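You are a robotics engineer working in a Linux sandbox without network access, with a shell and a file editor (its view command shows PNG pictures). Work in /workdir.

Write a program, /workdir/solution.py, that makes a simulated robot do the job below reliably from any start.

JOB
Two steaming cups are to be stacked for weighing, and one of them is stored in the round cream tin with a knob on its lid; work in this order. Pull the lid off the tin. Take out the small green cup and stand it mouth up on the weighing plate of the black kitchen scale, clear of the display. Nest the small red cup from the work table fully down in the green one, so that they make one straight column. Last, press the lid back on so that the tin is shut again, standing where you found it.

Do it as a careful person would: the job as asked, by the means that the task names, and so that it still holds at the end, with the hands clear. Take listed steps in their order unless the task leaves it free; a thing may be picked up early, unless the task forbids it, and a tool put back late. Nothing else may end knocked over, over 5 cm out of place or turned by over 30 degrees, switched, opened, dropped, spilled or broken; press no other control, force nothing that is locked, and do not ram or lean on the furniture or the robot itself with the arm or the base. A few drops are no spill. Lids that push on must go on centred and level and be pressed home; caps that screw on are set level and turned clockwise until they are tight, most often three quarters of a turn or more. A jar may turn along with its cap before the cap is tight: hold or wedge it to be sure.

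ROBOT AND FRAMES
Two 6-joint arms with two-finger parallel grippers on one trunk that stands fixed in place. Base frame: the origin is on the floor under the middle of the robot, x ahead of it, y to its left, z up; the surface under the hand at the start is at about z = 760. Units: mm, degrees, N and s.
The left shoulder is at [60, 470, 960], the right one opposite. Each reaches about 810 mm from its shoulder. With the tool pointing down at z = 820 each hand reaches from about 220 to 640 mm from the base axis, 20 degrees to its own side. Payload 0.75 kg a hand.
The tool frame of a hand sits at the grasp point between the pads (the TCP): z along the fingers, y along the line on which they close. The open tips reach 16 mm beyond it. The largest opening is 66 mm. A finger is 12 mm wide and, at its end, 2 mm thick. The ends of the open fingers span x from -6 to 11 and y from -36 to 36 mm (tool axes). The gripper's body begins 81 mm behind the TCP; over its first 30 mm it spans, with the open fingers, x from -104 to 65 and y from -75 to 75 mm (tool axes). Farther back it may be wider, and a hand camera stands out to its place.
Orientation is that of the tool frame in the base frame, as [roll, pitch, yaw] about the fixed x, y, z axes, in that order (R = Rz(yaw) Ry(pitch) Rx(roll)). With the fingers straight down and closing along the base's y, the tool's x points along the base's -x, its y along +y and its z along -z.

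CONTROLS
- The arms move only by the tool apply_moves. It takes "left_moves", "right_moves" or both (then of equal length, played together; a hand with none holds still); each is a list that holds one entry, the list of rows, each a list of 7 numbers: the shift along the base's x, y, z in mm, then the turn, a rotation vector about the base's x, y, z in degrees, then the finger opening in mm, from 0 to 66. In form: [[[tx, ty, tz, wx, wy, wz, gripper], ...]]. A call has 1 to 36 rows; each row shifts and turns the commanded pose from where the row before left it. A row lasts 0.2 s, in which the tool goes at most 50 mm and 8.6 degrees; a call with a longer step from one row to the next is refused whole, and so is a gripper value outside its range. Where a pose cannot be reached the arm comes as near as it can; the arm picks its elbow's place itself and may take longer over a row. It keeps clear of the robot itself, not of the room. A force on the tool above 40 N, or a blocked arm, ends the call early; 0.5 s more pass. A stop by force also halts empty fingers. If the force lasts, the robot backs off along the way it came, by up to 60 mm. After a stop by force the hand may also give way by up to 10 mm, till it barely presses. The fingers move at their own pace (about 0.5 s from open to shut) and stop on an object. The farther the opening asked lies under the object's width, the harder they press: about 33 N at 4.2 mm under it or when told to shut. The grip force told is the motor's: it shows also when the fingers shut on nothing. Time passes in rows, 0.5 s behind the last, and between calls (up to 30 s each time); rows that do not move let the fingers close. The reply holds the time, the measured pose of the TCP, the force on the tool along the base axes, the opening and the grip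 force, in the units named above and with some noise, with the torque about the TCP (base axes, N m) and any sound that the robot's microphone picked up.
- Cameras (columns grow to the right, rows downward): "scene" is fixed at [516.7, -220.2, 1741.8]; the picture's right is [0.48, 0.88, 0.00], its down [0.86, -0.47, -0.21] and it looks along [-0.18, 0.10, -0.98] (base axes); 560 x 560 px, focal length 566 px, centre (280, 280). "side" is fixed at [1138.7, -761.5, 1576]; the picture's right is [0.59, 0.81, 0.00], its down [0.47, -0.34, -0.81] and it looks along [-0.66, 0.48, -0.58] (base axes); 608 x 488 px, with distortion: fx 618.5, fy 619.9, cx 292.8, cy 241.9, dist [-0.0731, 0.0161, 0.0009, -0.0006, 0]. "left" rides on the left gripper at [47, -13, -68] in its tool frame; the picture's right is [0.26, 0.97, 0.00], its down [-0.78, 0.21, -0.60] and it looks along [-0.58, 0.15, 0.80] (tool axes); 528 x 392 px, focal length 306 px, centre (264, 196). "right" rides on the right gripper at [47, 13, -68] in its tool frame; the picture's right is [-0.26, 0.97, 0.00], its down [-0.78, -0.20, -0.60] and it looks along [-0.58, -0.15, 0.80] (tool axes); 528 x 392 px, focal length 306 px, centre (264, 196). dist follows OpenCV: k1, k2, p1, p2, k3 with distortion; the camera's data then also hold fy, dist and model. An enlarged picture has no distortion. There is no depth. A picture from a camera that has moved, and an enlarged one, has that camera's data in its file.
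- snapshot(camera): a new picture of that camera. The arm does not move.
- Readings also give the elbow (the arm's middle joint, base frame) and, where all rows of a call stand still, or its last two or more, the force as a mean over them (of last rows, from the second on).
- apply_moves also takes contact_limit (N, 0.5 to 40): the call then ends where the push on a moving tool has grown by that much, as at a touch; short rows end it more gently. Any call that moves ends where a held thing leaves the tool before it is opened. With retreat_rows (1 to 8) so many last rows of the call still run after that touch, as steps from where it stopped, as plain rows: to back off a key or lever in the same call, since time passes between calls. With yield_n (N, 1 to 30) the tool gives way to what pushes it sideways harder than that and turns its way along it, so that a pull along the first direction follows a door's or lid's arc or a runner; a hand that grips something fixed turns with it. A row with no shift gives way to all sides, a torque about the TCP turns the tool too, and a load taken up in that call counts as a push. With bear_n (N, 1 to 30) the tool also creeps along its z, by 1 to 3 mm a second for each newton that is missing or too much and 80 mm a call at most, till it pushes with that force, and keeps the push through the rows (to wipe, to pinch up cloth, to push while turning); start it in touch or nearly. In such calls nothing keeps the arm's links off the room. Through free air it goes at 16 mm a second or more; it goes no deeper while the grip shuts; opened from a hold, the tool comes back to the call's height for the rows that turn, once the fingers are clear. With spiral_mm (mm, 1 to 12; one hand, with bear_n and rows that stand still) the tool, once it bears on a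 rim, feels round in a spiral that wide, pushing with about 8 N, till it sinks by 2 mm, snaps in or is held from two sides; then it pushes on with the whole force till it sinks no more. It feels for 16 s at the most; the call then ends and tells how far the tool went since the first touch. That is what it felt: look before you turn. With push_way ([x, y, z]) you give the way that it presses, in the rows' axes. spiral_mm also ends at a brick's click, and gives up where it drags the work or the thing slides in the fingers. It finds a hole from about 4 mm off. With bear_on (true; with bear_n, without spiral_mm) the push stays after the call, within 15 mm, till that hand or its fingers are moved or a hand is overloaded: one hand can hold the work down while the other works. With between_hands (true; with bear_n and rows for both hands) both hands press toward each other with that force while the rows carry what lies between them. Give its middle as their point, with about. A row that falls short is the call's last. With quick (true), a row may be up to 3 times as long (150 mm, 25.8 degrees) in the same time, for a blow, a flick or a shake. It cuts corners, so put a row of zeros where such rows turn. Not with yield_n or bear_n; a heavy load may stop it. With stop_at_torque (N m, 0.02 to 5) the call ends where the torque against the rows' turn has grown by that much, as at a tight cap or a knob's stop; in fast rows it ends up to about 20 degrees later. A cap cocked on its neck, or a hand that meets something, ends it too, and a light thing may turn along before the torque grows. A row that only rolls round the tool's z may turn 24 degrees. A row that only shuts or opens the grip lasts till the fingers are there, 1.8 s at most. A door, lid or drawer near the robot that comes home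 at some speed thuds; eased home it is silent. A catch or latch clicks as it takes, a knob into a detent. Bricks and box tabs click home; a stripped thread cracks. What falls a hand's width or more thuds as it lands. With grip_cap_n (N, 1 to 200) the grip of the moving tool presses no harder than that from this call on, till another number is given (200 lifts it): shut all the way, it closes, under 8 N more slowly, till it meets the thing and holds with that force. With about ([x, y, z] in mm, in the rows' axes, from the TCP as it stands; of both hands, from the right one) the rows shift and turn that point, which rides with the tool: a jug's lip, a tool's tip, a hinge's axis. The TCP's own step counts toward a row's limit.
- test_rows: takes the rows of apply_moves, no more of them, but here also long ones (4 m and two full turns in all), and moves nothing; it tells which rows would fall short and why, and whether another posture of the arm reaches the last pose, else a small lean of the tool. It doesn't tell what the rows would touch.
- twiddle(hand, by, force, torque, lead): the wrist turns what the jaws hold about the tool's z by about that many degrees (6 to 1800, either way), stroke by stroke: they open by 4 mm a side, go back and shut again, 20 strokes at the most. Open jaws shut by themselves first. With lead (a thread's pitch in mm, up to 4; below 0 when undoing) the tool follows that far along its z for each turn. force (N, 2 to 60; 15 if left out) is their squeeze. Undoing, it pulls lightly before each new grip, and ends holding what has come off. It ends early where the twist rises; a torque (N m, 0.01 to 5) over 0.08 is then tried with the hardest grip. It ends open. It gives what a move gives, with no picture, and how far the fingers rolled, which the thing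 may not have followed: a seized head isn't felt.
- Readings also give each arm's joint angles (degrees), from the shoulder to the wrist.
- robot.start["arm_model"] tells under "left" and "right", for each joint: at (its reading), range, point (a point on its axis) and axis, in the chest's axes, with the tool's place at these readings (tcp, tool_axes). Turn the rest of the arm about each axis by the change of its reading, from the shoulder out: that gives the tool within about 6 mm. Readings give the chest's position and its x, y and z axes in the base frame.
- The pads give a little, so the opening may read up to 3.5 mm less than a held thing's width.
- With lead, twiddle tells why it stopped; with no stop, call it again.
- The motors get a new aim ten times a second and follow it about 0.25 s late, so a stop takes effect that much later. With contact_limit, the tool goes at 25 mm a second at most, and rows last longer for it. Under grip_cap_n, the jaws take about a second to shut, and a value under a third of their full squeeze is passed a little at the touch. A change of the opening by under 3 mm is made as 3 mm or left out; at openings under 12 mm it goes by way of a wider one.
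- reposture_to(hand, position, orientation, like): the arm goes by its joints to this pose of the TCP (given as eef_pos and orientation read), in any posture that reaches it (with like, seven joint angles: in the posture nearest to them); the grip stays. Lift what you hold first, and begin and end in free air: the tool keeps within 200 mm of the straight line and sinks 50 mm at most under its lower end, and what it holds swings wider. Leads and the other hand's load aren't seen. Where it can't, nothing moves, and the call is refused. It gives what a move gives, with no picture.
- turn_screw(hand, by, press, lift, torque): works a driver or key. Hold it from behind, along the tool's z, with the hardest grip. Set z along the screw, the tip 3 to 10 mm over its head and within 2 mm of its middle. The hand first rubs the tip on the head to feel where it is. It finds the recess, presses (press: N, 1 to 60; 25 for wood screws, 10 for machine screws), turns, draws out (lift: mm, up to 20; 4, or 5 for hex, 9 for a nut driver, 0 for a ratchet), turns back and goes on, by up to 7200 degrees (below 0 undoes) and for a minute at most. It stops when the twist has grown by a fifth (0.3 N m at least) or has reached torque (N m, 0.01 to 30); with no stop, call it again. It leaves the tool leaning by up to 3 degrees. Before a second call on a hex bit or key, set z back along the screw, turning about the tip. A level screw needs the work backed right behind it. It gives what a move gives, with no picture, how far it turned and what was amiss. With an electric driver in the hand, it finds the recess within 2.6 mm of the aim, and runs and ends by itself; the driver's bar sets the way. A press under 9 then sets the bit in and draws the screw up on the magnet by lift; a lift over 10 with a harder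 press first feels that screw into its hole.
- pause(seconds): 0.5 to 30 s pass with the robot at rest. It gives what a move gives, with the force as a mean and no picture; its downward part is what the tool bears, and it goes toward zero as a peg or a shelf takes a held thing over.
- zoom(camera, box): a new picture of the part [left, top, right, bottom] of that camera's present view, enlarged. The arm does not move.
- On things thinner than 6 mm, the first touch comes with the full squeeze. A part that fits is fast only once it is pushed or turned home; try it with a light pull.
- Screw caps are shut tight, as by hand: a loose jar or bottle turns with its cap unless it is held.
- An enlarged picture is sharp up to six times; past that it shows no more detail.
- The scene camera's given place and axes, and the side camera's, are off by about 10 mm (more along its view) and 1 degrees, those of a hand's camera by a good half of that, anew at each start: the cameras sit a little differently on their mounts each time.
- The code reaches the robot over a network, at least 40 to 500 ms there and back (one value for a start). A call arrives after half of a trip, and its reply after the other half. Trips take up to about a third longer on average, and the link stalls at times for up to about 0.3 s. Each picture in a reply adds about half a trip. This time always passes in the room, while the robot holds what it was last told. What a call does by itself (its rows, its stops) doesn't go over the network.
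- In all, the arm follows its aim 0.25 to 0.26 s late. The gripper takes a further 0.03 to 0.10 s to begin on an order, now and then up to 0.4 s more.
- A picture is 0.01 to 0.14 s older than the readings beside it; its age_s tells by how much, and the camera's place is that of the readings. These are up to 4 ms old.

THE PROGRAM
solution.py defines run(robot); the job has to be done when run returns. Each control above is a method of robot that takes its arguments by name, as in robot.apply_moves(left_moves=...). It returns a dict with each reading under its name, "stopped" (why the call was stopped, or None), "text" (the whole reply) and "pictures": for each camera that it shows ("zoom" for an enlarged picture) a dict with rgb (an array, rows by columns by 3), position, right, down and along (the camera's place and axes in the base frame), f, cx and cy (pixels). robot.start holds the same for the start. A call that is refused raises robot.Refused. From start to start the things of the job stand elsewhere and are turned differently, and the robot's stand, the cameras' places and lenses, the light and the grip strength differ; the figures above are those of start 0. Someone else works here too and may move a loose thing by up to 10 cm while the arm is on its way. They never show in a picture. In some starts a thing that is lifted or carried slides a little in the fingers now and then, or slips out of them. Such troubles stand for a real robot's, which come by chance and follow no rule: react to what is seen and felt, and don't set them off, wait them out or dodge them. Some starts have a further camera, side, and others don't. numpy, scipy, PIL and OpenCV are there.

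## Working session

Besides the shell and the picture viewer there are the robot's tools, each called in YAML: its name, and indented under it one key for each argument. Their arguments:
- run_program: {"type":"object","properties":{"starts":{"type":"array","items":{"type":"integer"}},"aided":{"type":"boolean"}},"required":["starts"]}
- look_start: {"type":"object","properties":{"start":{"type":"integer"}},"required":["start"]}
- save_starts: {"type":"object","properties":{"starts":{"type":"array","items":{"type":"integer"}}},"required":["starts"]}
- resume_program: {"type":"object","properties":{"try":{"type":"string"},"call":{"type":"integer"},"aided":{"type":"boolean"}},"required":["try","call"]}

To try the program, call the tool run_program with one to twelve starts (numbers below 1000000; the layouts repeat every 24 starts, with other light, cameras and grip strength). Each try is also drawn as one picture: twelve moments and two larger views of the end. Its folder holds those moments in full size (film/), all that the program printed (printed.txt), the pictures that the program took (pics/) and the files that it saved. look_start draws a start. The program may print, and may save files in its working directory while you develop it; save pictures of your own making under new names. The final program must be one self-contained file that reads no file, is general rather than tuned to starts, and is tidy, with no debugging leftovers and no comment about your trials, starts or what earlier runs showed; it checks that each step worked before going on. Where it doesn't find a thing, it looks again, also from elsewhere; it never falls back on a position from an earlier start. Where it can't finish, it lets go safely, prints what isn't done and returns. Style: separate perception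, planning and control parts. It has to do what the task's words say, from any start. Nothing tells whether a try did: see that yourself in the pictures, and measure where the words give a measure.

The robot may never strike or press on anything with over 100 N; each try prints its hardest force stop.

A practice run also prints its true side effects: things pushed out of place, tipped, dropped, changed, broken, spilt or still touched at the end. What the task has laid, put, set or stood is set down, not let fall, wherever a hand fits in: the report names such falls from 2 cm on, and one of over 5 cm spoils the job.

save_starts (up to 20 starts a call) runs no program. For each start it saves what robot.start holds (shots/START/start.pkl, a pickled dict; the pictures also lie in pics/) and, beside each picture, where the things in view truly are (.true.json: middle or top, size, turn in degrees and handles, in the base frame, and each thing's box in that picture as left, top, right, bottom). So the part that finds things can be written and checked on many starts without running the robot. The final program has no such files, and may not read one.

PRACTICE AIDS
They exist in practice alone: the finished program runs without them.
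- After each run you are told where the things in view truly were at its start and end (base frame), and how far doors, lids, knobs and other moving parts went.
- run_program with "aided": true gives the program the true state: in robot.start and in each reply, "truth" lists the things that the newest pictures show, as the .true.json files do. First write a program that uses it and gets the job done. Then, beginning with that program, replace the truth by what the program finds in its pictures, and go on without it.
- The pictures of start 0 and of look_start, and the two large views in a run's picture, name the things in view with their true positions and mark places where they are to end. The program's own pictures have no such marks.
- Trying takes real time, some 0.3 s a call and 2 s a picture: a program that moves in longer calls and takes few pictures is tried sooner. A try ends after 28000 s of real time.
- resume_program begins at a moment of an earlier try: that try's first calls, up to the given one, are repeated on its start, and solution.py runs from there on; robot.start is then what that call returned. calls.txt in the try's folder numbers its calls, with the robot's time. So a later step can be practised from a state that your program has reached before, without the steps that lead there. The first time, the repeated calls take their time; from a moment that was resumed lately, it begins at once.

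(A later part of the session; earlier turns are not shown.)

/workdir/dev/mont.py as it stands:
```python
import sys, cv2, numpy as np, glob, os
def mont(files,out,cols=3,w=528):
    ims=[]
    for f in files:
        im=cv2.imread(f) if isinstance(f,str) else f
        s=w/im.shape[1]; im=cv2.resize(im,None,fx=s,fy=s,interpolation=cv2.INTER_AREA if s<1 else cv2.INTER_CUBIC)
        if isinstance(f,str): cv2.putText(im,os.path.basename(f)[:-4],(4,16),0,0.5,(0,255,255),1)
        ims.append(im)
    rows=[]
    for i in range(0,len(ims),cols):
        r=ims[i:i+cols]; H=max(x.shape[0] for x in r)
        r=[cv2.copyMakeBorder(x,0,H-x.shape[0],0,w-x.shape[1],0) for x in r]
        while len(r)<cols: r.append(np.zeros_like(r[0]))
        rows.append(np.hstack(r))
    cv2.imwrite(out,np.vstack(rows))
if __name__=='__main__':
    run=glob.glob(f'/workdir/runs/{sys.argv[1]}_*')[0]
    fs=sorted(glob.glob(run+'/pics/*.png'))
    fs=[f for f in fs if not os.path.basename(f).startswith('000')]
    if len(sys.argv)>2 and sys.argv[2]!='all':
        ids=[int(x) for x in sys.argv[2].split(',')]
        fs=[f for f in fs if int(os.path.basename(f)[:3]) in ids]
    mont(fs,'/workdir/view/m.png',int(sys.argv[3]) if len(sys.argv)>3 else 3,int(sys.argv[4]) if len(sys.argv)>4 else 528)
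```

View /workdir/view/m.png

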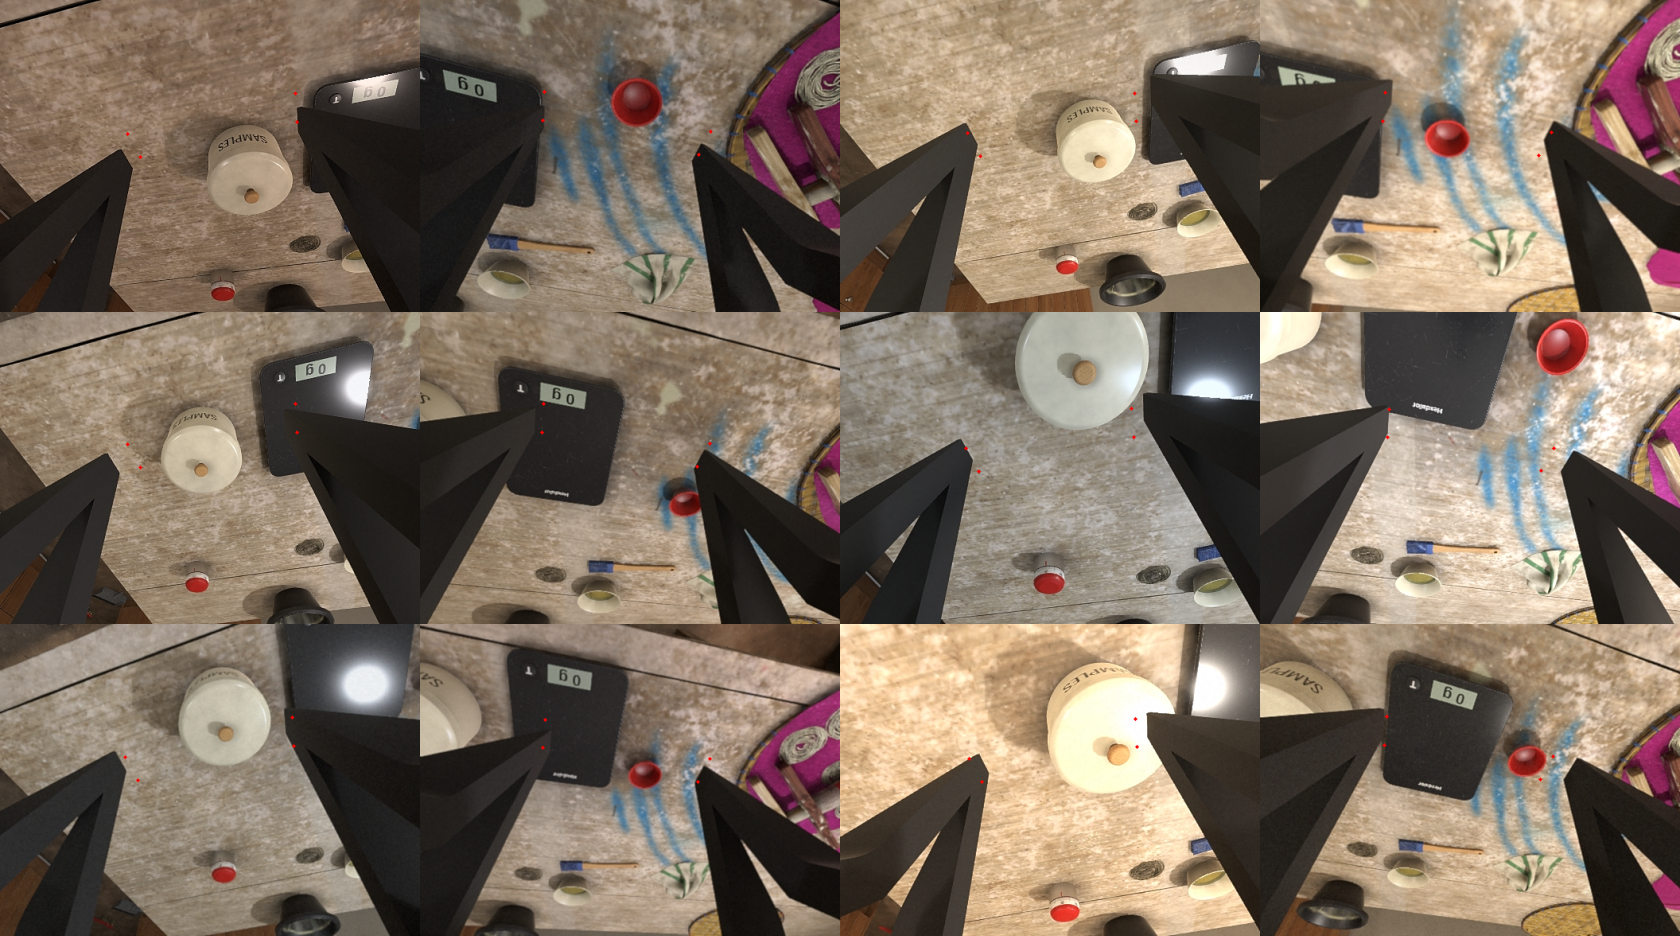

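```bash
cd /workdir; mkdir -p src; cat > src/a_head.py <<'E'
import numpy as np
import cv2
from scipy import ndimage
from scipy.optimize import least_squares
from scipy.spatial.transform import Rotation

UP = np.array([0.0, 0.0, 1.0])
TOOL_DOWN = np.diag([-1.0, 1.0, -1.0])


def turn(vector):
    """Rotation matrix of a rotation vector in degrees."""
    return cv2.Rodrigues(np.radians(np.asarray(vector, float)))[0]


def turn_vector(matrix):
    return Rotation.from_matrix(matrix).as_rotvec(degrees=True)


def unit(vector):
    vector = np.asarray(vector, float)
    return vector / np.linalg.norm(vector, axis=-1, keepdims=True)

E
cat > src/d_arm.py <<'E'

class Kinematics:
    """Forward and inverse kinematics of one arm, from the robot's own model of it."""

    def __init__(self, model, chest):
        self.joints = [i for i, axis in enumerate(model["axis"]) if np.linalg.norm(axis) > 0.5]
        self.zero = np.array(model["at"])[self.joints]
        self.points = np.array(model["point"])[self.joints] + chest
        self.axes = unit(np.array(model["axis"])[self.joints])
        self.tcp = np.array(model["tcp"]) + chest
        self.tool = Rotation.from_matrix(np.array(model["tool_axes"]).T).as_matrix()
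        self.shoulder = self.points[1]

    def forward(self, q):
        rotation, shift, axes, points = np.eye(3), np.zeros(3), [], []
        for axis, point, angle in zip(self.axes, self.points, q - self.zero):
            axes.append(rotation @ axis)
            points.append(rotation @ point + shift)
            step = turn(axis * angle)
            shift = shift + rotation @ (point - step @ point)
            rotation = rotation @ step
        position, axes = rotation @ self.tcp + shift, np.array(axes)
        jacobian = np.vstack([np.cross(axes, position - np.array(points)).T, axes.T])
        return position, rotation @ self.tool, jacobian

    def inverse(self, position, rotation, q):
        q = np.array(q, float)
        for _ in range(25):
            at, facing, jacobian = self.forward(q)
            error = np.r_[position - at, cv2.Rodrigues(rotation @ facing.T)[0].ravel()]
            step = np.degrees(np.linalg.solve(jacobian, error))
            q += step / max(1.0, np.abs(step).max() / 12)
            if np.abs(step).max() < 2e-3:
                break
        return q


class Arm:
    """Moves one arm. Each joint trails its command by a friction band, which is
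    learnt on the way and added to the command in the direction of travel."""

    BAND = np.array([0.10, 1.0, 0.5, 0.18, 0.2, 0.18])
    MOVED = 0.04

    def __init__(self, robot, side):
        self.robot, self.side = robot, side
        start = robot.start
        self.kin = Kinematics(start["arm_model"][side], np.array(start["chest position"]))
        self.read(start)
        self.opening = self.width
        self.aim = (self.position, self.rotation)
        self.q_aim = self.q.copy()
        self.low, self.high = -self.BAND.copy(), self.BAND.copy()
        self.heading = np.zeros(6)

    def read(self, reply):
        side = self.side
        self.position = np.array(reply[side + "_eef_pos"], float)
        self.rotation = Rotation.from_euler("xyz", reply[side + "_orientation"], degrees=True).as_matrix()
        self.width = reply[side + "_width"]
        self.force = np.array(reply.get(side + "_mean force", reply[side + "_contact_force"]))
        self.q = self.kin.inverse(self.position, self.rotation,
                                  np.array(reply[side + "_joint angles"])[self.kin.joints])
        self.stopped = reply["stopped"]
        self.reply = reply

    def command(self, aims, rest=2, **options):
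        """Sends joint aims as rows, split where a step would be too long."""
        rows = []
        for q in aims:
            position, rotation, _ = self.kin.forward(q)
            shift, spin = position - self.aim[0], turn_vector(rotation @ self.aim[1].T)
            parts = int(max(np.linalg.norm(shift) / 48, np.linalg.norm(spin) / 8.3)) + 1
            rows += [[*map(float, np.r_[shift, spin] / parts), float(self.opening)]] * parts
            self.aim, self.q_aim = (position, rotation), q
        rows += [[0.0] * 6 + [float(self.opening)]] * rest
        for first in range(0, len(rows), 36):
            self.read(self.robot.apply_moves(**{self.side + "_moves": [rows[first:first + 36]]}, **options))
            if self.stopped:
                self.aim, self.q_aim = (self.position, self.rotation), self.q.copy()
                self.heading[:] = 0
                break

    def follow(self, poses, rest=2, learn=True):
        """Takes the tool through the poses, one a row."""
        before, q, aim = self.q, self.q, self.q_aim
        heading, reversed_, aims = self.heading.copy(), np.zeros(6, bool), []
        reached = self.q.copy()
        for position, rotation in poses:
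            q = self.kin.inverse(position, rotation, q)
            going = np.abs(q - reached) > self.MOVED
            way = np.where(going, np.sign(q - reached), heading)
            reversed_ |= way != heading
            heading = way
            reached = np.where(going, q, reached)
            aim = np.where(going, q + np.where(way > 0, self.high, self.low), aim)
            aims.append(aim)
        self.command(aims, rest)
        if self.stopped:
            return
        self.heading = heading
        if learn:
            self.learn(before, reached, reversed_)

    def learn(self, before, wanted, reversed_):
        lag = self.q_aim - self.q
        for j, way in enumerate(self.heading):
            if way == 0 or abs(wanted[j] - before[j]) < self.MOVED:
                continue
            near, far = (self.high, self.low) if way > 0 else (self.low, self.high)
            change = lag[j] - near[j]
            near[j] += change
            if not reversed_[j] or abs(wanted[j] - before[j]) > 8:
                far[j] += change
            width = np.clip(way * (near[j] - far[j]), 0.8 * self.BAND[j], 3.2 * self.BAND[j])
            far[j] = near[j] - way * width

    def line(self, position, rotation, step):
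        spin = turn_vector(rotation @ self.rotation.T)
        shift = np.asarray(position, float) - self.position
        count = int(max(np.linalg.norm(shift) / step, np.linalg.norm(spin) / 7)) + 1
        return [(self.position + shift * t, turn(spin * t) @ self.rotation)
                for t in np.arange(1, count + 1) / count]

    def move(self, position, rotation, step=30, rest=2, learn=True):
        self.follow(self.line(position, rotation, step), rest, learn)

    def grip(self, opening, **options):
        self.opening = opening
        self.command([], rest=2, **options)

    def facing(self, point, lean=0.0):
        """Tool orientation at a point: closing across the arm, leaning outward by lean."""
        away = np.asarray(point)[:2] - self.kin.shoulder[:2]
        return turn(UP * np.degrees(np.arctan2(away[1], away[0]))) @ turn([0, -lean, 0]) @ TOOL_DOWN

E
cat > dev/e3.py <<'E'
import pickle
np.set_printoptions(precision=2, suppress=True, linewidth=200)
def run(robot):
    rng=np.random.default_rng(1)
    L,R=Arm(robot,'left'),Arm(robot,'right')
    L.move([330,380,1080],L.facing([330,380]))
    for c,lean in (((400,-330,930),0),((480,-100,930),0),((500,20,940),25)):
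        c=np.array(c,float); a=R
        for i in range(9):
            s=[15,3,1.5][i%3]
            p=(c if i%3==0 else p)+rng.normal(0,s,3).clip(-25,25); r=a.facing(c,lean)
            out=[]
            for k in range(3):
                a.move(p,r,step=15 if i else 30)
                e=r.T@(a.position-p); out.append('%5.1f %5.1f %5.1f (%.1f)'%(*e,np.linalg.norm(turn_vector(a.rotation@r.T))))
            print(i,' | '.join(out),(a.high-a.low)[:5])
E
cat src/a_head.py src/d_arm.py dev/e3.py > solution.py
```

```text
(no output)
```

run_program:
  starts: [5]

```text
start 5: the program ran to its end; ended at 107 s after 82 calls; force stops 0; side effects: none; picture: runs/007_start5/film.png
truly, at the start (base frame, mm): sample tin middle [450.0, -126.0, 800.0], turned -90.0 degrees; kitchen scale pan top [468.0, 74.0, 778.0], turned -90.0 degrees; steaming cup middle [432.0, 214.0, 775.0], turned 150.0 degrees; lid middle [450.0, -126.0, 848.0], turned -90.0 degrees; kitchen scale tare button middle [364.0, 19.0, 779.0], slid to -0.0 (shut 0.0, open 2.0); kitchen scale middle [450.0, 74.0, 769.0], turned -90.0 degrees
truly, at the end (base frame, mm): sample tin middle [450.0, -126.0, 800.0], turned -90.0 degrees; kitchen scale pan top [468.0, 74.0, 778.0], turned -90.0 degrees; steaming cup middle [432.0, 214.0, 775.0], turned 150.0 degrees; kitchen scale middle [450.0, 74.0, 769.0], turned -90.0 degrees; lid middle [450.0, -126.0, 848.0], turned -90.0 degrees; kitchen scale tare button middle [364.0, 19.0, 779.0], slid to -0.0 (shut 0.0, open 2.0); raw noodle nest middle [317.0, 455.0, 769.0]; oil brush middle [750.0, 140.0, 766.0], turned -82.0 degrees; noodle press barrel middle [405.0, 555.0, 799.0], turned -127.0 degrees; noodle press plunger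 middle [440.0, 528.0, 800.0], turned -127.0 degrees; raw noodle nest middle [257.0, 513.0, 769.0]; die cap middle [370.0, 582.0, 797.0], turned -127.0 degrees; bamboo tray middle [376.0, 549.0, 765.0], turned -57.0 degrees; mesh steaming mat middle [355.0, 556.0, 767.0], its own corners [[271.0, 707.0, 774.0], [219.0, 444.0, 774.0], [490.0, 462.0, 765.0], [494.0, 694.0, 773.0]], 100% lying open; raw noodle nest middle [351.0, 577.0, 768.0]; dirty noodle nest middle [819.0, -48.0, 763.0]
truly, parts that move: kitchen scale tare button slides from 0 (shut) to 2 (open) mm: -0 at the start, -0 to -0 on the way, -0 at the end
(0.2) |  -0.3  -0.8   0.3 (0.2) |   0.2   0.1   0.0 (0.4) [0.27 1.69 0.63 0.14 0.42]
4  -0.1   0.2  -0.5 (0.4) |   0.2   0.1   0.6 (0.5) |   0.1   0.1   0.8 (0.3) [0.27 1.86 0.49 0.14 0.19]
5   0.1   0.0   0.2 (0.4) |  -0.6   0.2  -2.0 (0.4) |  -0.7   0.3   0.4 (0.2) [0.32 1.84 0.49 0.25 0.42]
6  -0.9   0.0  -1.0 (0.3) |   0.5   0.9  -0.5 (0.5) |   0.0  -1.4   1.7 (0.6) [0.2  1.55 0.67 0.36 0.37]
7   1.0  -0.0  -0.1 (0.2) |  -0.7   0.1  -0.6 (0.4) |  -0.9  -0.5  -0.9 (0.4) [0.11 1.52 0.67 0.25 0.31]
8  -0.8   0.0   1.2 (0.3) |  -0.1   0.3   0.4 (0.3) |   0.3   0.0   0.4 (0.4) [0.16 1.87 0.87 0.36 0.36]
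0  -1.2  -3.2   5.4 (0.7) |   1.4   1.9   7.3 (0.9) |   0.8   0.7  -0.5 (0.3) [0.2  2.34 0.82 0.35 0.36]
1   0.3   1.0   0.9 (0.5) |  -0.6   0.4  -0.1 (0.5) |   0.3  -1.4  -2.3 (0.2) [0.2  2.51 0.84 0.35 0.5 ]
2   1.7  -1.1   0.9 (0.3) |  -0.9   0.5   0.3 (0.3) |   1.0  -0.7  -2.4 (0.2) [0.2  2.72 1.16 0.25 0.58]
3  -0.9   0.3  -1.4 (0.4) |   0.6   0.1   0.1 (0.1) |  -1.1  -0.6   0.4 (0.4) [0.2  2.7  1.19 0.14 0.58]
4   0.9  -0.7  -1.0 (0.4) |   1.2   0.4  -1.7 (0.3) |  -2.0   0.3   0.4 (0.3) [0.2  2.52 0.75 0.24 0.64]
5   0.6   0.5  -1.0 (0.3) |   1.1  -0.5   0.6 (0.3) |  -0.6  -0.2   1.6 (0.1) [0.2  2.53 0.91 0.14 0.64]
6   0.7  -0.8   0.8 (0.1) |  -0.0  -0.1  -0.4 (0.1) |   1.0   0.3   3.7 (0.2) [0.28 2.42 0.4  0.14 0.16]
7  -0.1   0.2  -1.4 (0.4) |  -0.1   0.4   0.3 (0.1) |  -0.2  -1.0   0.2 (0.1) [0.18 2.9  1.03 0.14 0.64]
8  -0.2  -0.7  -1.5 (0.1) |   2.0  -0.1   6.3 (0.5) |  -2.0   0.3  -5.5 (0.6) [0.25 3.01 0.4  0.14 0.16]
0   0.5   0.6   0.3 (0.5) |  -4.1   0.1  -5.6 (0.8) |   4.4   0.1   6.1 (0.3) [0.28 3.2  1.02 0.14 0.16]
1  -3.6  -0.8  -7.3 (0.3) |  -3.1   1.1  -4.7 (0.6) |   3.0   1.2   7.3 (0.6) [0.3  2.44 1.02 0.14 0.21]
2   2.5  -0.7   4.7 (0.7) |  -1.1  -0.3  -2.2 (0.3) |   2.9  -0.4   4.0 (0.2) [0.3  3.2  1.02 0.14 0.21]
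3  -3.8  -0.3  -9.6 (0.7) |   1.2  -0.8  -2.4 (0.1) |  -3.4   0.3  -1.5 (0.5) [0.32 3.2  0.4  0.14 0.16]
4   0.4   0.2  -0.4 (0.2) |  -0.6   0.3   1.2 (0.4) |  -4.1   1.5  -6.5 (0.9) [0.31 2.74 0.78 0.14 0.29]
5  -1.1   0.9  -0.2 (0.2) |  -0.7  -2.0   0.0 (0.1) |  -1.4  -1.7  -1.3 (0.2) [0.23 2.74 0.77 0.14 0.64]
6   1.8  -0.7   3.5 (0.6) |   4.7  -0.4   5.6 (0.9) |  -1.2   1.6  -2.2 (0.6) [0.23 2.34 1.32 0.38 0.16]
7  -1.2  -0.3   2.2 (0.8) |   0.0   0.5  -0.2 (0.1) |  -0.0  -0.4   0.3 (0.1) [0.32 2.41 1.32 0.24 0.64]
8   3.3  -0.2   1.2 (1.1) |   2.9   0.7   0.7 (1.0) |   0.6   1.5   0.7 (0.3) [0.22 2.95 1.6  0.14 0.64]
```

```bash
cd /workdir; cat > dev/e4.py <<'E'
import pickle
np.set_printoptions(precision=2, suppress=True, linewidth=200)
def run(robot):
    L,a=Arm(robot,'left'),Arm(robot,'right')
    L.move([330,380,1080],L.facing([330,380]))
    c=np.array([480,-100,960.]); a.move(c,a.facing(c)); rec=[]
    for j,st,n in ((1,.35,11),(2,.2,10),(0,.07,8),(3,.1,8),(4,.1,9)):
        for s in (1,-1,1):
            for i in range(n):
                q=a.q_aim.copy(); q[j]+=s*st
                a.command([q],rest=2); rec.append((j,a.q_aim.copy(),a.q.copy(),a.force.copy(),a.reply['clock']))
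    pickle.dump(rec,open('rec.pkl','wb'))
E
cat src/a_head.py src/d_arm.py dev/e4.py > solution.py
```

```text
(no output)
```

run_program:
  starts: [5]
  aided: true

```text
start 5: the program ran to its end; ended at 175 s after 140 calls; force stops 0; side effects: none; picture: runs/008_start5/film.png
truly, at the start (base frame, mm): sample tin middle [450.0, -126.0, 800.0], turned -90.0 degrees; kitchen scale pan top [468.0, 74.0, 778.0], turned -90.0 degrees; steaming cup middle [432.0, 214.0, 775.0], turned 150.0 degrees; lid middle [450.0, -126.0, 848.0], turned -90.0 degrees; kitchen scale tare button middle [364.0, 19.0, 779.0], slid to -0.0 (shut 0.0, open 2.0); kitchen scale middle [450.0, 74.0, 769.0], turned -90.0 degrees
truly, at the end (base frame, mm): sample tin middle [450.0, -126.0, 800.0], turned -90.0 degrees; kitchen scale pan top [468.0, 74.0, 778.0], turned -90.0 degrees; steaming cup middle [432.0, 214.0, 775.0], turned 150.0 degrees; lid middle [450.0, -126.0, 848.0], turned -90.0 degrees; kitchen scale tare button middle [364.0, 19.0, 779.0], slid to -0.0 (shut 0.0, open 2.0); kitchen scale middle [450.0, 74.0, 769.0], turned -90.0 degrees; raw noodle nest middle [317.0, 455.0, 769.0]; noodle press barrel middle [405.0, 555.0, 799.0], turned -127.0 degrees; noodle press plunger middle [440.0, 528.0, 800.0], turned -127.0 degrees; raw noodle nest middle [257.0, 513.0, 769.0]; die cap middle [370.0, 582.0, 797.0], turned -127.0 degrees; bamboo tray middle [376.0, 549.0, 765.0], turned -57.0 degrees; mesh steaming mat middle [355.0, 556.0, 767.0], its own corners [[271.0, 707.0, 774.0], [219.0, 444.0, 774.0], [490.0, 462.0, 765.0], [494.0, 694.0, 773.0]], 100% lying open; raw noodle nest middle [351.0, 577.0, 768.0]; dirty noodle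 nest middle [819.0, -48.0, 763.0]; oil brush middle [750.0, 140.0, 766.0], turned -82.0 degrees
truly, parts that move: kitchen scale tare button slides from 0 (shut) to 2 (open) mm: -0 at the start, -0 to -0 on the way, -0 at the end
```

```bash
cd /workdir; python3 - <<'E'
import pickle,numpy as np,glob
np.set_printoptions(precision=2,suppress=True,linewidth=250)
rec=pickle.load(open(sorted(glob.glob('runs/*/rec.pkl'))[-1],'rb'))
for j in (1,2,0,3,4):
    r=[x for x in rec if x[0]==j]
    qa=np.array([x[1] for x in r]); q=np.array([x[2] for x in r])
    print('joint',j); print(' cmd',qa[:,j]-qa[0,j]); print(' q  ',q[:,j]-q[0,j]); print(' lag',qa[:,j]-q[:,j]); print(' others range',np.ptp(q,axis=0))
E
```

```text
joint 1
 cmd [ 0.    0.35  0.7   1.05  1.4   1.75  2.1   2.45  2.8   3.15  3.5   3.15  2.8   2.45  2.1   1.75  1.4   1.05  0.7   0.35  0.   -0.35  0.    0.35  0.7   1.05  1.4   1.75  2.1   2.45  2.8   3.15  3.5 ]
 q   [0.   0.74 0.65 0.52 1.99 2.15 2.06 3.12 3.23 3.41 3.48 3.65 3.51 3.71 3.51 3.39 3.6  3.5  3.66 3.13 2.95 2.23 2.21 2.   2.21 2.01 2.23 2.24 2.34 2.31 3.39 3.3  3.26]
 lag [ 0.36 -0.03  0.41  0.89 -0.23 -0.04  0.39 -0.31 -0.07  0.1   0.38 -0.14 -0.35 -0.9  -1.05 -1.28 -1.84 -2.09 -2.6  -2.42 -2.59 -2.22 -1.85 -1.29 -1.15 -0.6  -0.47 -0.13  0.12  0.5  -0.23  0.21  0.6 ]
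 others range [0.11 3.71 1.81 0.31 1.22 0.11]
joint 2
 cmd [ 0.   0.2  0.4  0.6  0.8  1.   1.2  1.4  1.6  1.8  1.6  1.4  1.2  1.   0.8  0.6  0.4  0.2  0.  -0.2  0.   0.2  0.4  0.6  0.8  1.   1.2  1.4  1.6  1.8]
 q   [ 0.   -1.28 -0.98 -0.13  0.13  0.46  1.1   0.62  0.7   1.49  0.39  0.07  1.02  0.88  0.1  -0.24 -1.   -0.9  -0.79 -0.39 -0.38 -0.32 -0.07 -0.12 -0.03  0.13  0.33  0.89  0.7   1.8 ]
 lag [-1.27  0.21  0.11 -0.54 -0.6  -0.73 -1.17 -0.49 -0.38 -0.96 -0.06  0.06 -1.09 -1.15 -0.57 -0.43  0.13 -0.17 -0.48 -1.08 -0.89 -0.75 -0.8  -0.55 -0.44 -0.4  -0.4  -0.76 -0.37 -1.27]
 others range [0.06 0.92 3.09 0.31 1.16 0.15]
joint 0
 cmd [ 0.    0.07  0.14  0.21  0.28  0.35  0.42  0.49  0.42  0.35  0.28  0.21  0.14  0.07  0.   -0.07  0.    0.07  0.14  0.21  0.28  0.35  0.42  0.49]
 q   [ 0.   -0.02  0.03  0.04  0.08  0.21  0.22  0.31  0.32  0.32  0.32  0.32  0.26  0.17  0.11  0.06  0.06  0.05  0.06  0.06  0.11  0.18  0.21  0.27]
 lag [0.34 0.43 0.46 0.51 0.55 0.49 0.54 0.52 0.45 0.37 0.31 0.24 0.22 0.24 0.23 0.21 0.29 0.37 0.43 0.49 0.51 0.51 0.55 0.57]
 others range [0.34 0.27 0.77 0.17 0.49 0.36]
joint 3
 cmd [ 0.   0.1  0.2  0.3  0.4  0.5  0.6  0.7  0.6  0.5  0.4  0.3  0.2  0.1  0.  -0.1  0.   0.1  0.2  0.3  0.4  0.5  0.6  0.7]
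 q   [ 0.    0.01  0.02  0.02  0.01  0.52  0.52  0.52  0.52  0.52  0.52  0.2   0.19  0.19 -0.01 -0.01 -0.01 -0.01 -0.1   0.    0.    0.    0.5   0.5 ]
 lag [-0.88 -0.79 -0.69 -0.59 -0.48 -0.89 -0.79 -0.69 -0.8  -0.9  -0.99 -0.78 -0.87 -0.97 -0.86 -0.96 -0.86 -0.76 -0.58 -0.58 -0.48 -0.38 -0.78 -0.67]
 others range [0.23 0.47 1.42 0.62 0.86 0.31]
joint 4
 cmd [ 0.   0.1  0.2  0.3  0.4  0.5  0.6  0.7  0.8  0.7  0.6  0.5  0.4  0.3  0.2  0.1  0.  -0.1  0.   0.1  0.2  0.3  0.4  0.5  0.6  0.7  0.8]
 q   [0.   0.94 1.03 1.01 0.64 0.57 1.15 1.23 1.17 1.35 1.4  1.43 1.36 1.35 1.33 1.34 1.27 1.26 0.82 0.69 0.27 0.36 0.37 0.34 0.3  1.39 1.32]
 lag [ 0.29 -0.55 -0.54 -0.42  0.05  0.22 -0.26 -0.24 -0.08 -0.36 -0.51 -0.64 -0.67 -0.76 -0.84 -0.96 -0.98 -1.07 -0.53 -0.3   0.22  0.23  0.32  0.45  0.58 -0.4  -0.23]
 others range [0.06 0.49 1.83 0.21 1.43 0.08]
```

```bash
cd /workdir; python3 - <<'E'
s=open('src/d_arm.py').read()
i=s.index('class Arm:')
s=s[:i]+'''class JointLag:
    """Each joint trails its command by an offset plus a friction band in the direction
    of travel. A Kalman filter keeps track of both."""

    def __init__(self, kin):
        self.kin = kin
        self.state = np.r_[np.zeros(6), np.ones(6)]
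        self.cov = np.diag(np.r_[np.full(6, 0.7), 0.5, 0.15, 0.3, 0.5, 0.5, 0.5] ** 2)

    def design(self, q, way):
        position, rotation, _ = self.kin.forward(q)
        reach = np.linalg.norm((position - 0.7 * WRIST * rotation[:, 2] - self.kin.shoulder)[:2])
        band = np.array([0.14, 0.25 + 0.0018 * reach, 0.42, 0.08, 0.15, 0.1])
        return np.hstack([np.eye(6), np.diag(band * way)])

    def expected(self, q, way):
        return self.design(q, way) @ self.state

    def loosen(self, spread):
        self.cov[:6, :6] += np.diag(np.broadcast_to(spread, 6) ** 2)

    def update(self, q, way, lag, moving):
        to_joints = np.degrees(np.linalg.inv(self.kin.forward(q)[2]))
        noise = to_joints @ np.diag(np.r_[np.full(3, 0.7), np.radians(np.full(3, 0.2))] ** 2) @ to_joints.T
        design, noise = self.design(q, way)[moving], noise[np.ix_(moving, moving)]
        gain = self.cov @ design.T @ np.linalg.inv(design @ self.cov @ design.T + noise)
        self.state += gain @ (lag[moving] - design @ self.state)
        self.state[6:] = np.clip(self.state[6:], 0.3, 2.0)
        self.cov -= gain @ design @ self.cov


class Arm:
    """Moves one arm along straight lines, making up for the lag of its joints."""

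    STILL = np.array([0.03, 0.06, 0.1, 0.15, 0.15, 0.15])

    def __init__(self, robot, side):
        self.robot, self.side = robot, side
        start = robot.start
        self.kin = Kinematics(start["arm_model"][side], np.array(start["chest position"]))
        self.lag = JointLag(self.kin)
        self.read(start)
        self.opening = self.width
        self.aim, self.q_aim = (self.position, self.rotation), self.q.copy()

    def read(self, reply):
        side = self.side
        self.position = np.array(reply[side + "_eef_pos"], float)
        self.rotation = Rotation.from_euler("xyz", reply[side + "_orientation"], degrees=True).as_matrix()
        self.width = reply[side + "_width"]
        self.force = np.array(reply.get(side + "_mean force", reply[side + "_contact_force"]))
        self.q = self.kin.inverse(self.position, self.rotation,
                                  np.array(reply[side + "_joint angles"])[self.kin.joints])
        self.stopped = reply["stopped"]
        self.reply = reply

    def command(self, aims, rest=2, **options):
        """Sends joint aims as rows, split where a step would be too long."""
        rows = []
        for q in aims:
            position, rotation, _ = self.kin.forward(q)
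            shift, spin = position - self.aim[0], turn_vector(rotation @ self.aim[1].T)
            parts = int(max(np.linalg.norm(shift) / 48, np.linalg.norm(spin) / 8.3)) + 1
            rows += [[*map(float, np.r_[shift, spin] / parts), float(self.opening)]] * parts
            self.aim, self.q_aim = (position, rotation), q
        rows += [[0.0] * 6 + [float(self.opening)]] * rest
        for first in range(0, len(rows), 36):
            self.read(self.robot.apply_moves(**{self.side + "_moves": [rows[first:first + 36]]}, **options))
            if self.stopped:
                self.aim, self.q_aim = (self.position, self.rotation), self.q.copy()
                self.lag.loosen(0.7)
                break

    def follow(self, poses, rest=2, learn=True):
        """Takes the tool through the poses, one a row."""
        q, aim, reached, way, aims = self.q, self.q_aim, self.q.copy(), np.zeros(6), []
        for position, rotation in poses:
            q = self.kin.inverse(position, rotation, q)
            going = np.abs(q - reached) > self.STILL
            way = np.where(going, np.sign(q - reached), way)
            reached = np.where(going, q, reached)
            aim = np.where(going, q + self.lag.expected(q, way), aim)
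            aims.append(aim)
        self.lag.loosen(0.03 + 0.01 * np.abs(q - self.q).max())
        self.command(aims, rest)
        if learn and way.any() and not self.stopped:
            self.lag.update(self.q, way, self.q_aim - self.q, way != 0)

'''+s[s.index('    def line(self'):]
open('src/d_arm.py','w').write(s)
E
echo 'WRIST = 200.0' >> src/a_head.py
cat > dev/e5.py <<'E'
import pickle
np.set_printoptions(precision=1, suppress=True, linewidth=200)
def run(robot):
    L,R=Arm(robot,'left'),Arm(robot,'right'); shots=[]; T={'t':robot.start['truth']}
    def things(n): return [np.array(t['centre']) for t in T['t'] if t['name']==n]
    def snap(a,tag,cam=None):
        r=robot.snapshot(camera=cam or a.side); T['t']=r['truth']
        shots.append(dict(tag=tag,side=a.side,pic=list(r['pictures'].values())[0],cam=cam or a.side,pos=a.position,rot=a.rotation,width=a.width,truth=r['truth']))
    def go(a,p,r,step=30,n=2,tag=''):
        out=[]
        for k in range(n):
            a.move(p,r,step=step); e=r.T@(a.position-p); out.append('%5.1f %5.1f %5.1f (%.1f)'%(*e,np.linalg.norm(turn_vector(a.rotation@r.T))))
            if np.abs(e).max()<1: break
        print(tag,' | '.join(out),a.lag.state[6:],a.stopped)
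    tin=things('sample tin')[0]; red=things('steaming cup')[0]
    go(L,[300,480,1080],L.facing([300,480]),n=1); go(R,[300,-480,1080],R.facing([300,-480]),n=1)
    snap(R,'scene','scene')
    k=np.r_[tin[:2],865]; r=R.facing(k)
    go(R,k+[0,0,120],r); snap(R,'lid120')
    go(R,k+[0,0,45],r); snap(R,'lid45')
    for g in (45,25,66): R.grip(g); snap(R,'lid45_%d'%g)
    R.grip(45)
    go(R,k+[0,0,6],r,step=10); snap(R,'lid6')
    R.grip(0); snap(R,'lidheld')
    go(R,R.position+[0,0,45],r,step=6,n=1); snap(R,'lidup'); print('tin moved',things('sample tin')[0]-tin)
    park=k+[0,-190,0]
    go(R,park+[0,0,50],R.facing(park),n=1); snap(R,'lidcarry')
    go(R,park+[0,0,-58],R.facing(park),step=15,n=1)
    for i in range(6):
        p=R.position-[0,0,4]; R.move(p,R.facing(park),learn=False); print('down',R.position-p,R.position,R.force)
    R.move(R.position,R.rotation,learn=False)
    R.grip(66); go(R,park+[0,0,0],R.facing(park),n=1); snap(R,'lidparked'); go(R,park+[0,0,90],R.facing(park),n=1); snap(R,'lidparked')
    tin=things('sample tin')[0]
    for z in (980,920,870):
        go(R,np.r_[tin[:2],z],r); snap(R,'tin%d'%z)
    go(R,np.r_[tin[:2],980],r,n=1); go(R,[300,-480,1080],R.facing([300,-480]),n=1); snap(R,'scene2','scene')
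    lean=float(np.clip((np.linalg.norm(red[:2]-[60,470])-570)/3,0,30)); r=L.facing(red,lean)
    for z in (920,850): go(L,np.r_[red[:2],z],r); snap(L,'red%d'%z)
    for g in (45,25): L.grip(g); snap(L,'red850_%d'%g)
    go(L,np.r_[red[:2],788],r,step=10); snap(L,'redin')
    for g in (35,40,45,50):
        L.grip(g); print(g,L.width,L.reply['left_grasp_force'])
    snap(L,'redin2')
    go(L,np.r_[red[:2],850],r,step=10,n=1); snap(L,'redup'); print(things('steaming cup'),L.width)
    pickle.dump(shots,open('shots.pkl','wb'))
E
cat src/a_head.py src/d_arm.py dev/e5.py > solution.py
```

```text
(no output)
```

run_program:
  starts: [5]
  aided: true

```text
start 5: the program ran to its end; ended at 104 s after 70 calls; force stops 0; side effects: cup is still touched; picture: runs/009_start5/film.png
truly, at the start (base frame, mm): sample tin middle [450.0, -126.0, 800.0], turned -90.0 degrees; kitchen scale pan top [468.0, 74.0, 778.0], turned -90.0 degrees; steaming cup middle [432.0, 214.0, 775.0], turned 150.0 degrees; lid middle [450.0, -126.0, 848.0], turned -90.0 degrees; kitchen scale tare button middle [364.0, 19.0, 779.0], slid to -0.0 (shut 0.0, open 2.0); kitchen scale middle [450.0, 74.0, 769.0], turned -90.0 degrees
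truly, at the end (base frame, mm): sample tin middle [448.0, -124.0, 800.0], turned -90.0 degrees; steaming cup middle [448.0, -124.0, 779.0], turned -90.0 degrees; kitchen scale pan top [468.0, 74.0, 778.0], turned -90.0 degrees; steaming cup middle [430.0, 208.0, 837.0], turned 152.0 degrees; cup top [448.0, -124.0, 768.0], turned -90.0 degrees; kitchen scale middle [450.0, 74.0, 769.0], turned -90.0 degrees; kitchen scale tare button middle [364.0, 19.0, 779.0], slid to -0.0 (shut 0.0, open 2.0); raw noodle nest middle [317.0, 455.0, 769.0]; noodle press plunger middle [440.0, 528.0, 800.0], turned -127.0 degrees; noodle press barrel middle [405.0, 555.0, 799.0], turned -127.0 degrees; oil brush middle [750.0, 140.0, 766.0], turned -82.0 degrees; bamboo tray middle [376.0, 549.0, 765.0], turned -57.0 degrees; raw noodle nest middle [257.0, 513.0, 769.0]; mesh steaming mat middle [355.0, 556.0, 767.0], its own corners [[271.0, 707.0, 774.0], [219.0, 444.0, 774.0], [490.0, 462.0, 765.0], [494.0, 694.0, 773.0]], 100% lying open; die cap middle [370.0, 582.0, 797.0], turned -127.0 degrees; raw noodle nest middle [351.0, 577.0, 768.0]
truly, parts that move: kitchen scale tare button slides from 0 (shut) to 2 (open) mm: -0 at the start, -0 to -0 on the way, -0 at the end; dial turns from 0 (shut) to 355 (open) degrees: 0 at the start, 0 to 0 on the way, 0 at the end
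  -0.1  -0.2  -3.9 (1.2) [1. 1. 1. 1. 1. 1.] None
  -0.6  -0.8  -4.1 (0.8) [1. 1. 1. 1. 1. 1.] None
   0.5   6.3  12.5 (1.4) |  -1.9  -0.2   0.0 (0.2) [0.9 0.9 1.  1.  1.  1. ] None
   3.8   1.2  -1.2 (0.2) |   0.6   0.7   0.7 (0.2) [0.9 0.9 0.8 1.  1.2 1. ] None
   1.5  -0.4   0.4 (0.1) |   0.0  -0.5   0.2 (0.1) [0.9 0.9 0.8 1.  1.2 1. ] None
   1.0   1.1   3.4 (0.4) [0.9 1.  0.8 1.  1.2 1. ] None
tin moved [-2.  2.  0.]
  -1.2  -0.9  -2.8 (0.5) [0.9 1.  0.8 1.  1.2 1. ] None
   2.5   0.7  -3.4 (0.7) [0.9 1.  0.8 1.  1.1 1. ] None
down [-0.7  0.2 -0.6] [ 446.7 -316.1  805.8] [-10.1  -4.4   2.5]
down [ 1.1 -0.3  2.7] [ 447.8 -316.4  804.5] [ 2.8 -0.7  9.9]
down [1.1 0.6 4. ] [ 448.9 -315.8  804.5] [-16.   -7.    9.6]
down [1.1 0.6 3.9] [ 450.  -315.2  804.4] [-16.3  -7.5  10. ]
down [1.2 0.6 4. ] [ 451.2 -314.6  804.4] [-16.3  -7.    9.4]
down [2.  0.7 4.2] [ 453.2 -313.9  804.6] [-16.3  -6.9   9.8]
  -1.0   1.8  -1.1 (0.3) [0.9 1.  0.8 1.  1.1 1. ] None
  -1.3  -2.0  -0.3 (0.4) [0.9 1.  0.8 1.  1.1 1. ] None
  -1.9   1.3   6.7 (0.6) |  -0.6  -0.1  -0.7 (0.3) [0.9 1.  0.8 1.  1.1 1. ] None
  -0.0  -1.3  -0.8 (0.3) |   0.3  -0.5   0.6 (0.4) [0.9 1.  0.8 1.  1.2 1.2] None
   3.7   0.2  -0.3 (0.4) |   0.9  -0.3   0.7 (0.4) [0.9 1.  0.8 1.  1.2 1.4] None
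  -1.0  -1.6   0.6 (0.4) [0.9 1.  0.8 1.  1.3 1.3] None
  -0.1  -3.0 -10.0 (1.0) [0.9 1.  0.8 1.  1.3 1.3] None
   2.7  -4.9   6.4 (1.3) |  -0.2  -1.1   0.5 (0.4) [1.2 1.  1.  1.  1.  1. ] None
   3.1   0.8  -2.5 (0.3) |   2.6   0.4   0.8 (0.3) [1.2 1.  0.8 1.  1.3 1.2] None
   2.5  -1.3   0.5 (0.3) |   2.0  -0.1   0.9 (0.2) [1.2 1.  0.9 1.  1.2 1.2] None
35 28.1 0.1
40 28.5 0.1
45 28.9 0.0
50 29.2 0.0
  -0.8  -0.7  -0.5 (0.4) [1.2 1.  0.9 1.  1.2 1.2] None
[array([ 448., -124.,  779.]), array([430., 208., 837.])] 29.2
```

```bash
cd /workdir; cat > dev/sm.py <<'E'
import sys,pickle,glob,cv2; sys.path.insert(0,'/workdir/dev')
from mont import mont
S=pickle.load(open(glob.glob(f'/workdir/runs/{sys.argv[1]}_*')[0]+'/shots.pkl','rb'))
tags=sys.argv[2].split(',') if len(sys.argv)>2 and sys.argv[2]!='all' else None
ims=[]
for i,s in enumerate(S):
    if tags is None or s['tag'] in tags or str(i) in tags:
        im=s['pic']['rgb'][:,:,::-1].copy(); cv2.putText(im,f"{i} {s['tag']}",(4,20),0,0.7,(0,255,255),2); ims.append(im)
mont(ims,'/workdir/view/m.png',int(sys.argv[3]) if len(sys.argv)>3 else 3,int(sys.argv[4]) if len(sys.argv)>4 else 528)
E
python3 dev/sm.py 009 lid120,lid45,lid6,lidcarry,lidparked,tin980,tin920,tin870,red920,red850,redin2,redup 4 440
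```

```text
(no output)
```

View /workdir/view/m.png

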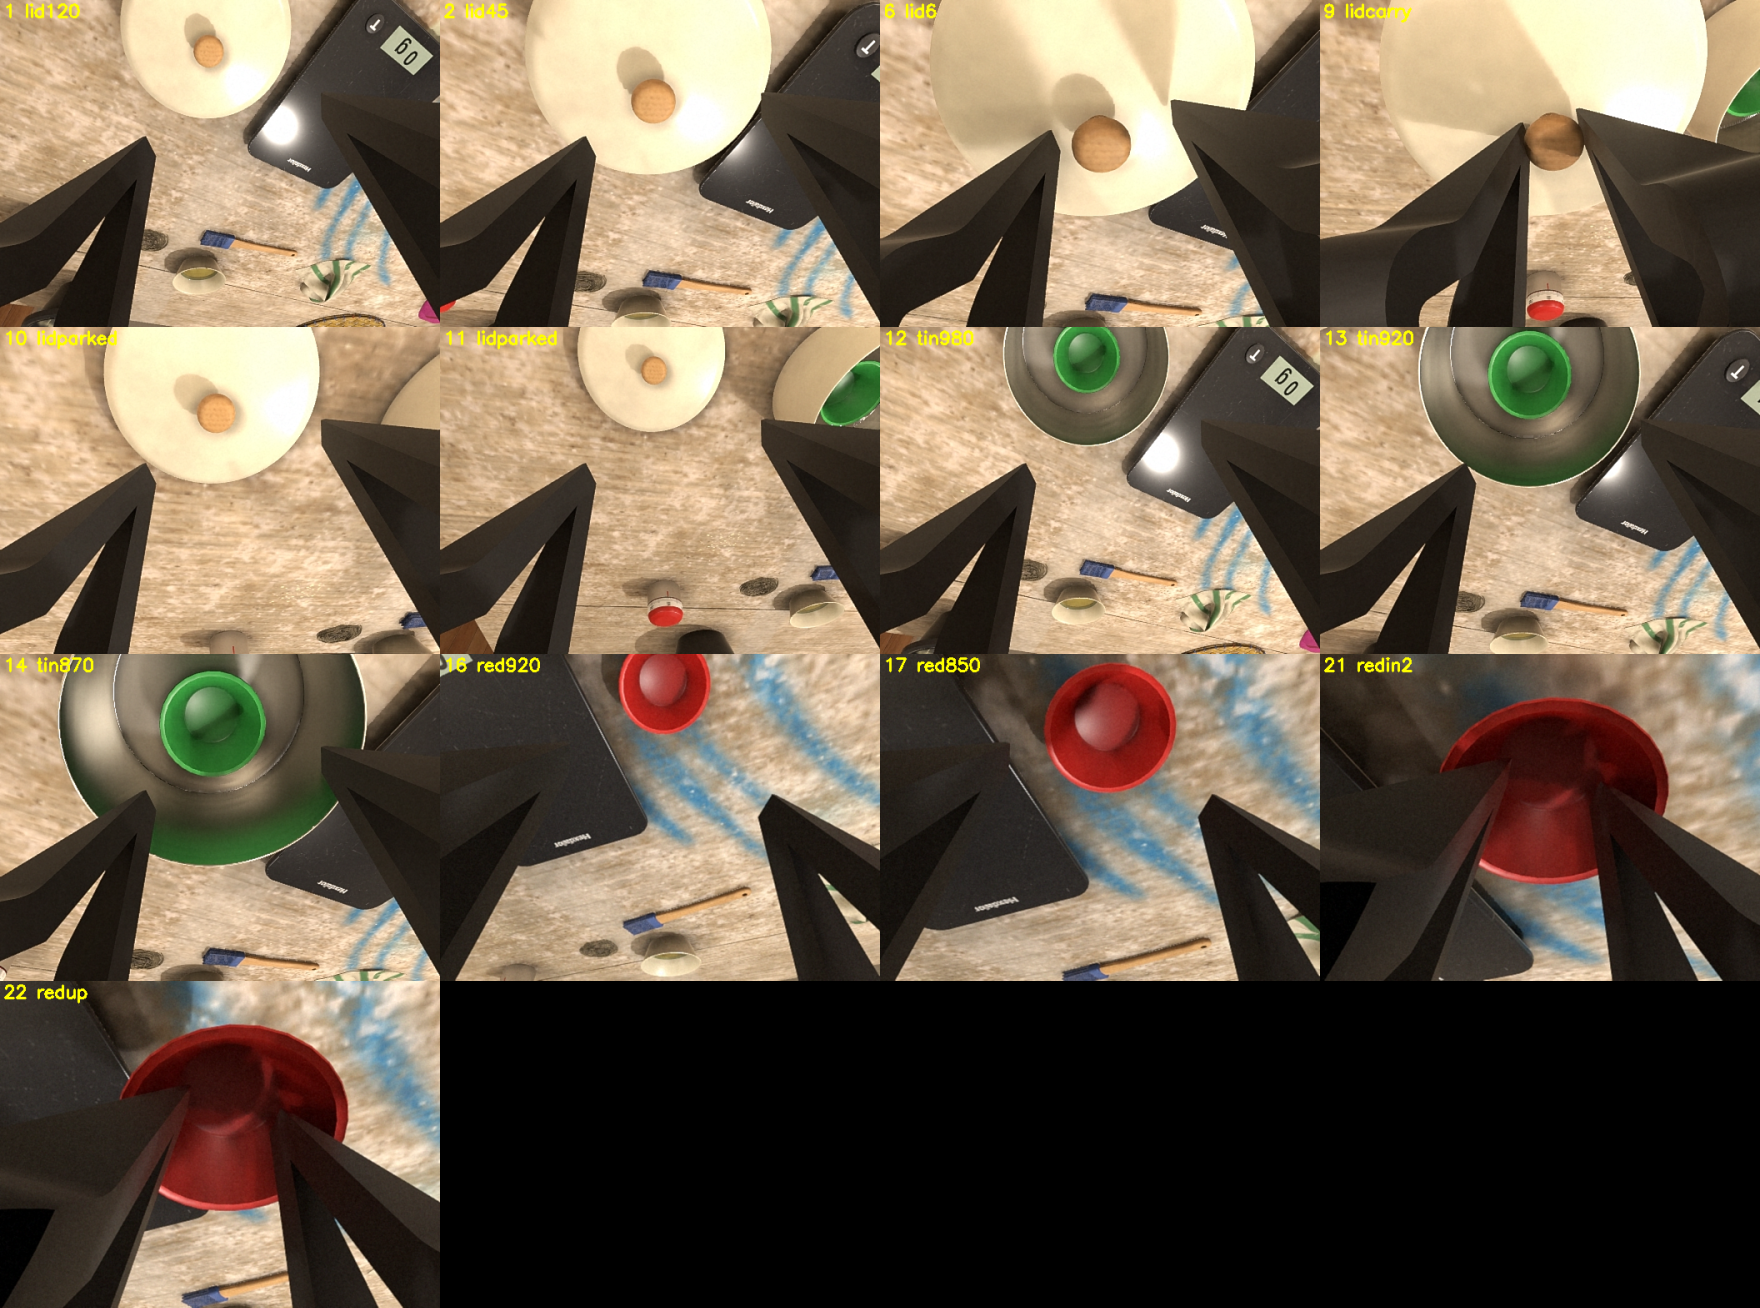

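```bash
cd /workdir; python3 - <<'E'
s=open('dev/e5.py').read()
s=s.replace("""    k=np.r_[tin[:2],865]; r=R.facing(k)
""","""    for a,c in ((R,np.r_[tin[:2],0]+[-20,-170,980]),(L,np.r_[red[:2],0]+[-40,60,940])):
        for j in range(2):
            c=c+[0,25*j,0]; go(a,c,turn(UP*(-20 if a is R else 25)*j)@a.facing(c),n=1)
            for g in (66,46,26): a.grip(g); snap(a,'cal%d'%g)
        a.grip(66)
    go(L,[300,480,1080],L.facing([300,480]),n=1)
    k=np.r_[tin[:2],865]; r=R.facing(k)
""").replace("    for g in (45,25,66): R.grip(g); snap(R,'lid45_%d'%g)\n","").replace("print('down',R.position-p,R.position,R.force)","pass").replace("range(6)","range(3)")
s=s.replace("""    for g in (45,25): L.grip(g); snap(L,'red850_%d'%g)
""","""    r2=L.facing(red,30)
    for d in (100,50,25): go(L,np.r_[red[:2],789]-r2[:,2]*d,r2); snap(L,'redlean%d'%d)
    go(L,np.r_[red[:2],850],r); L.grip(15)
""").replace("for g in (35,40,45,50)","for g in (35,45)").replace("print(tag,' | '.join(out),a.lag.state[6:],a.stopped)","if a.stopped: print(tag,a.stopped)")
open('dev/e5.py','w').write(s)
E
cat src/a_head.py src/d_arm.py dev/e5.py > solution.py
```

```text
(no output)
```

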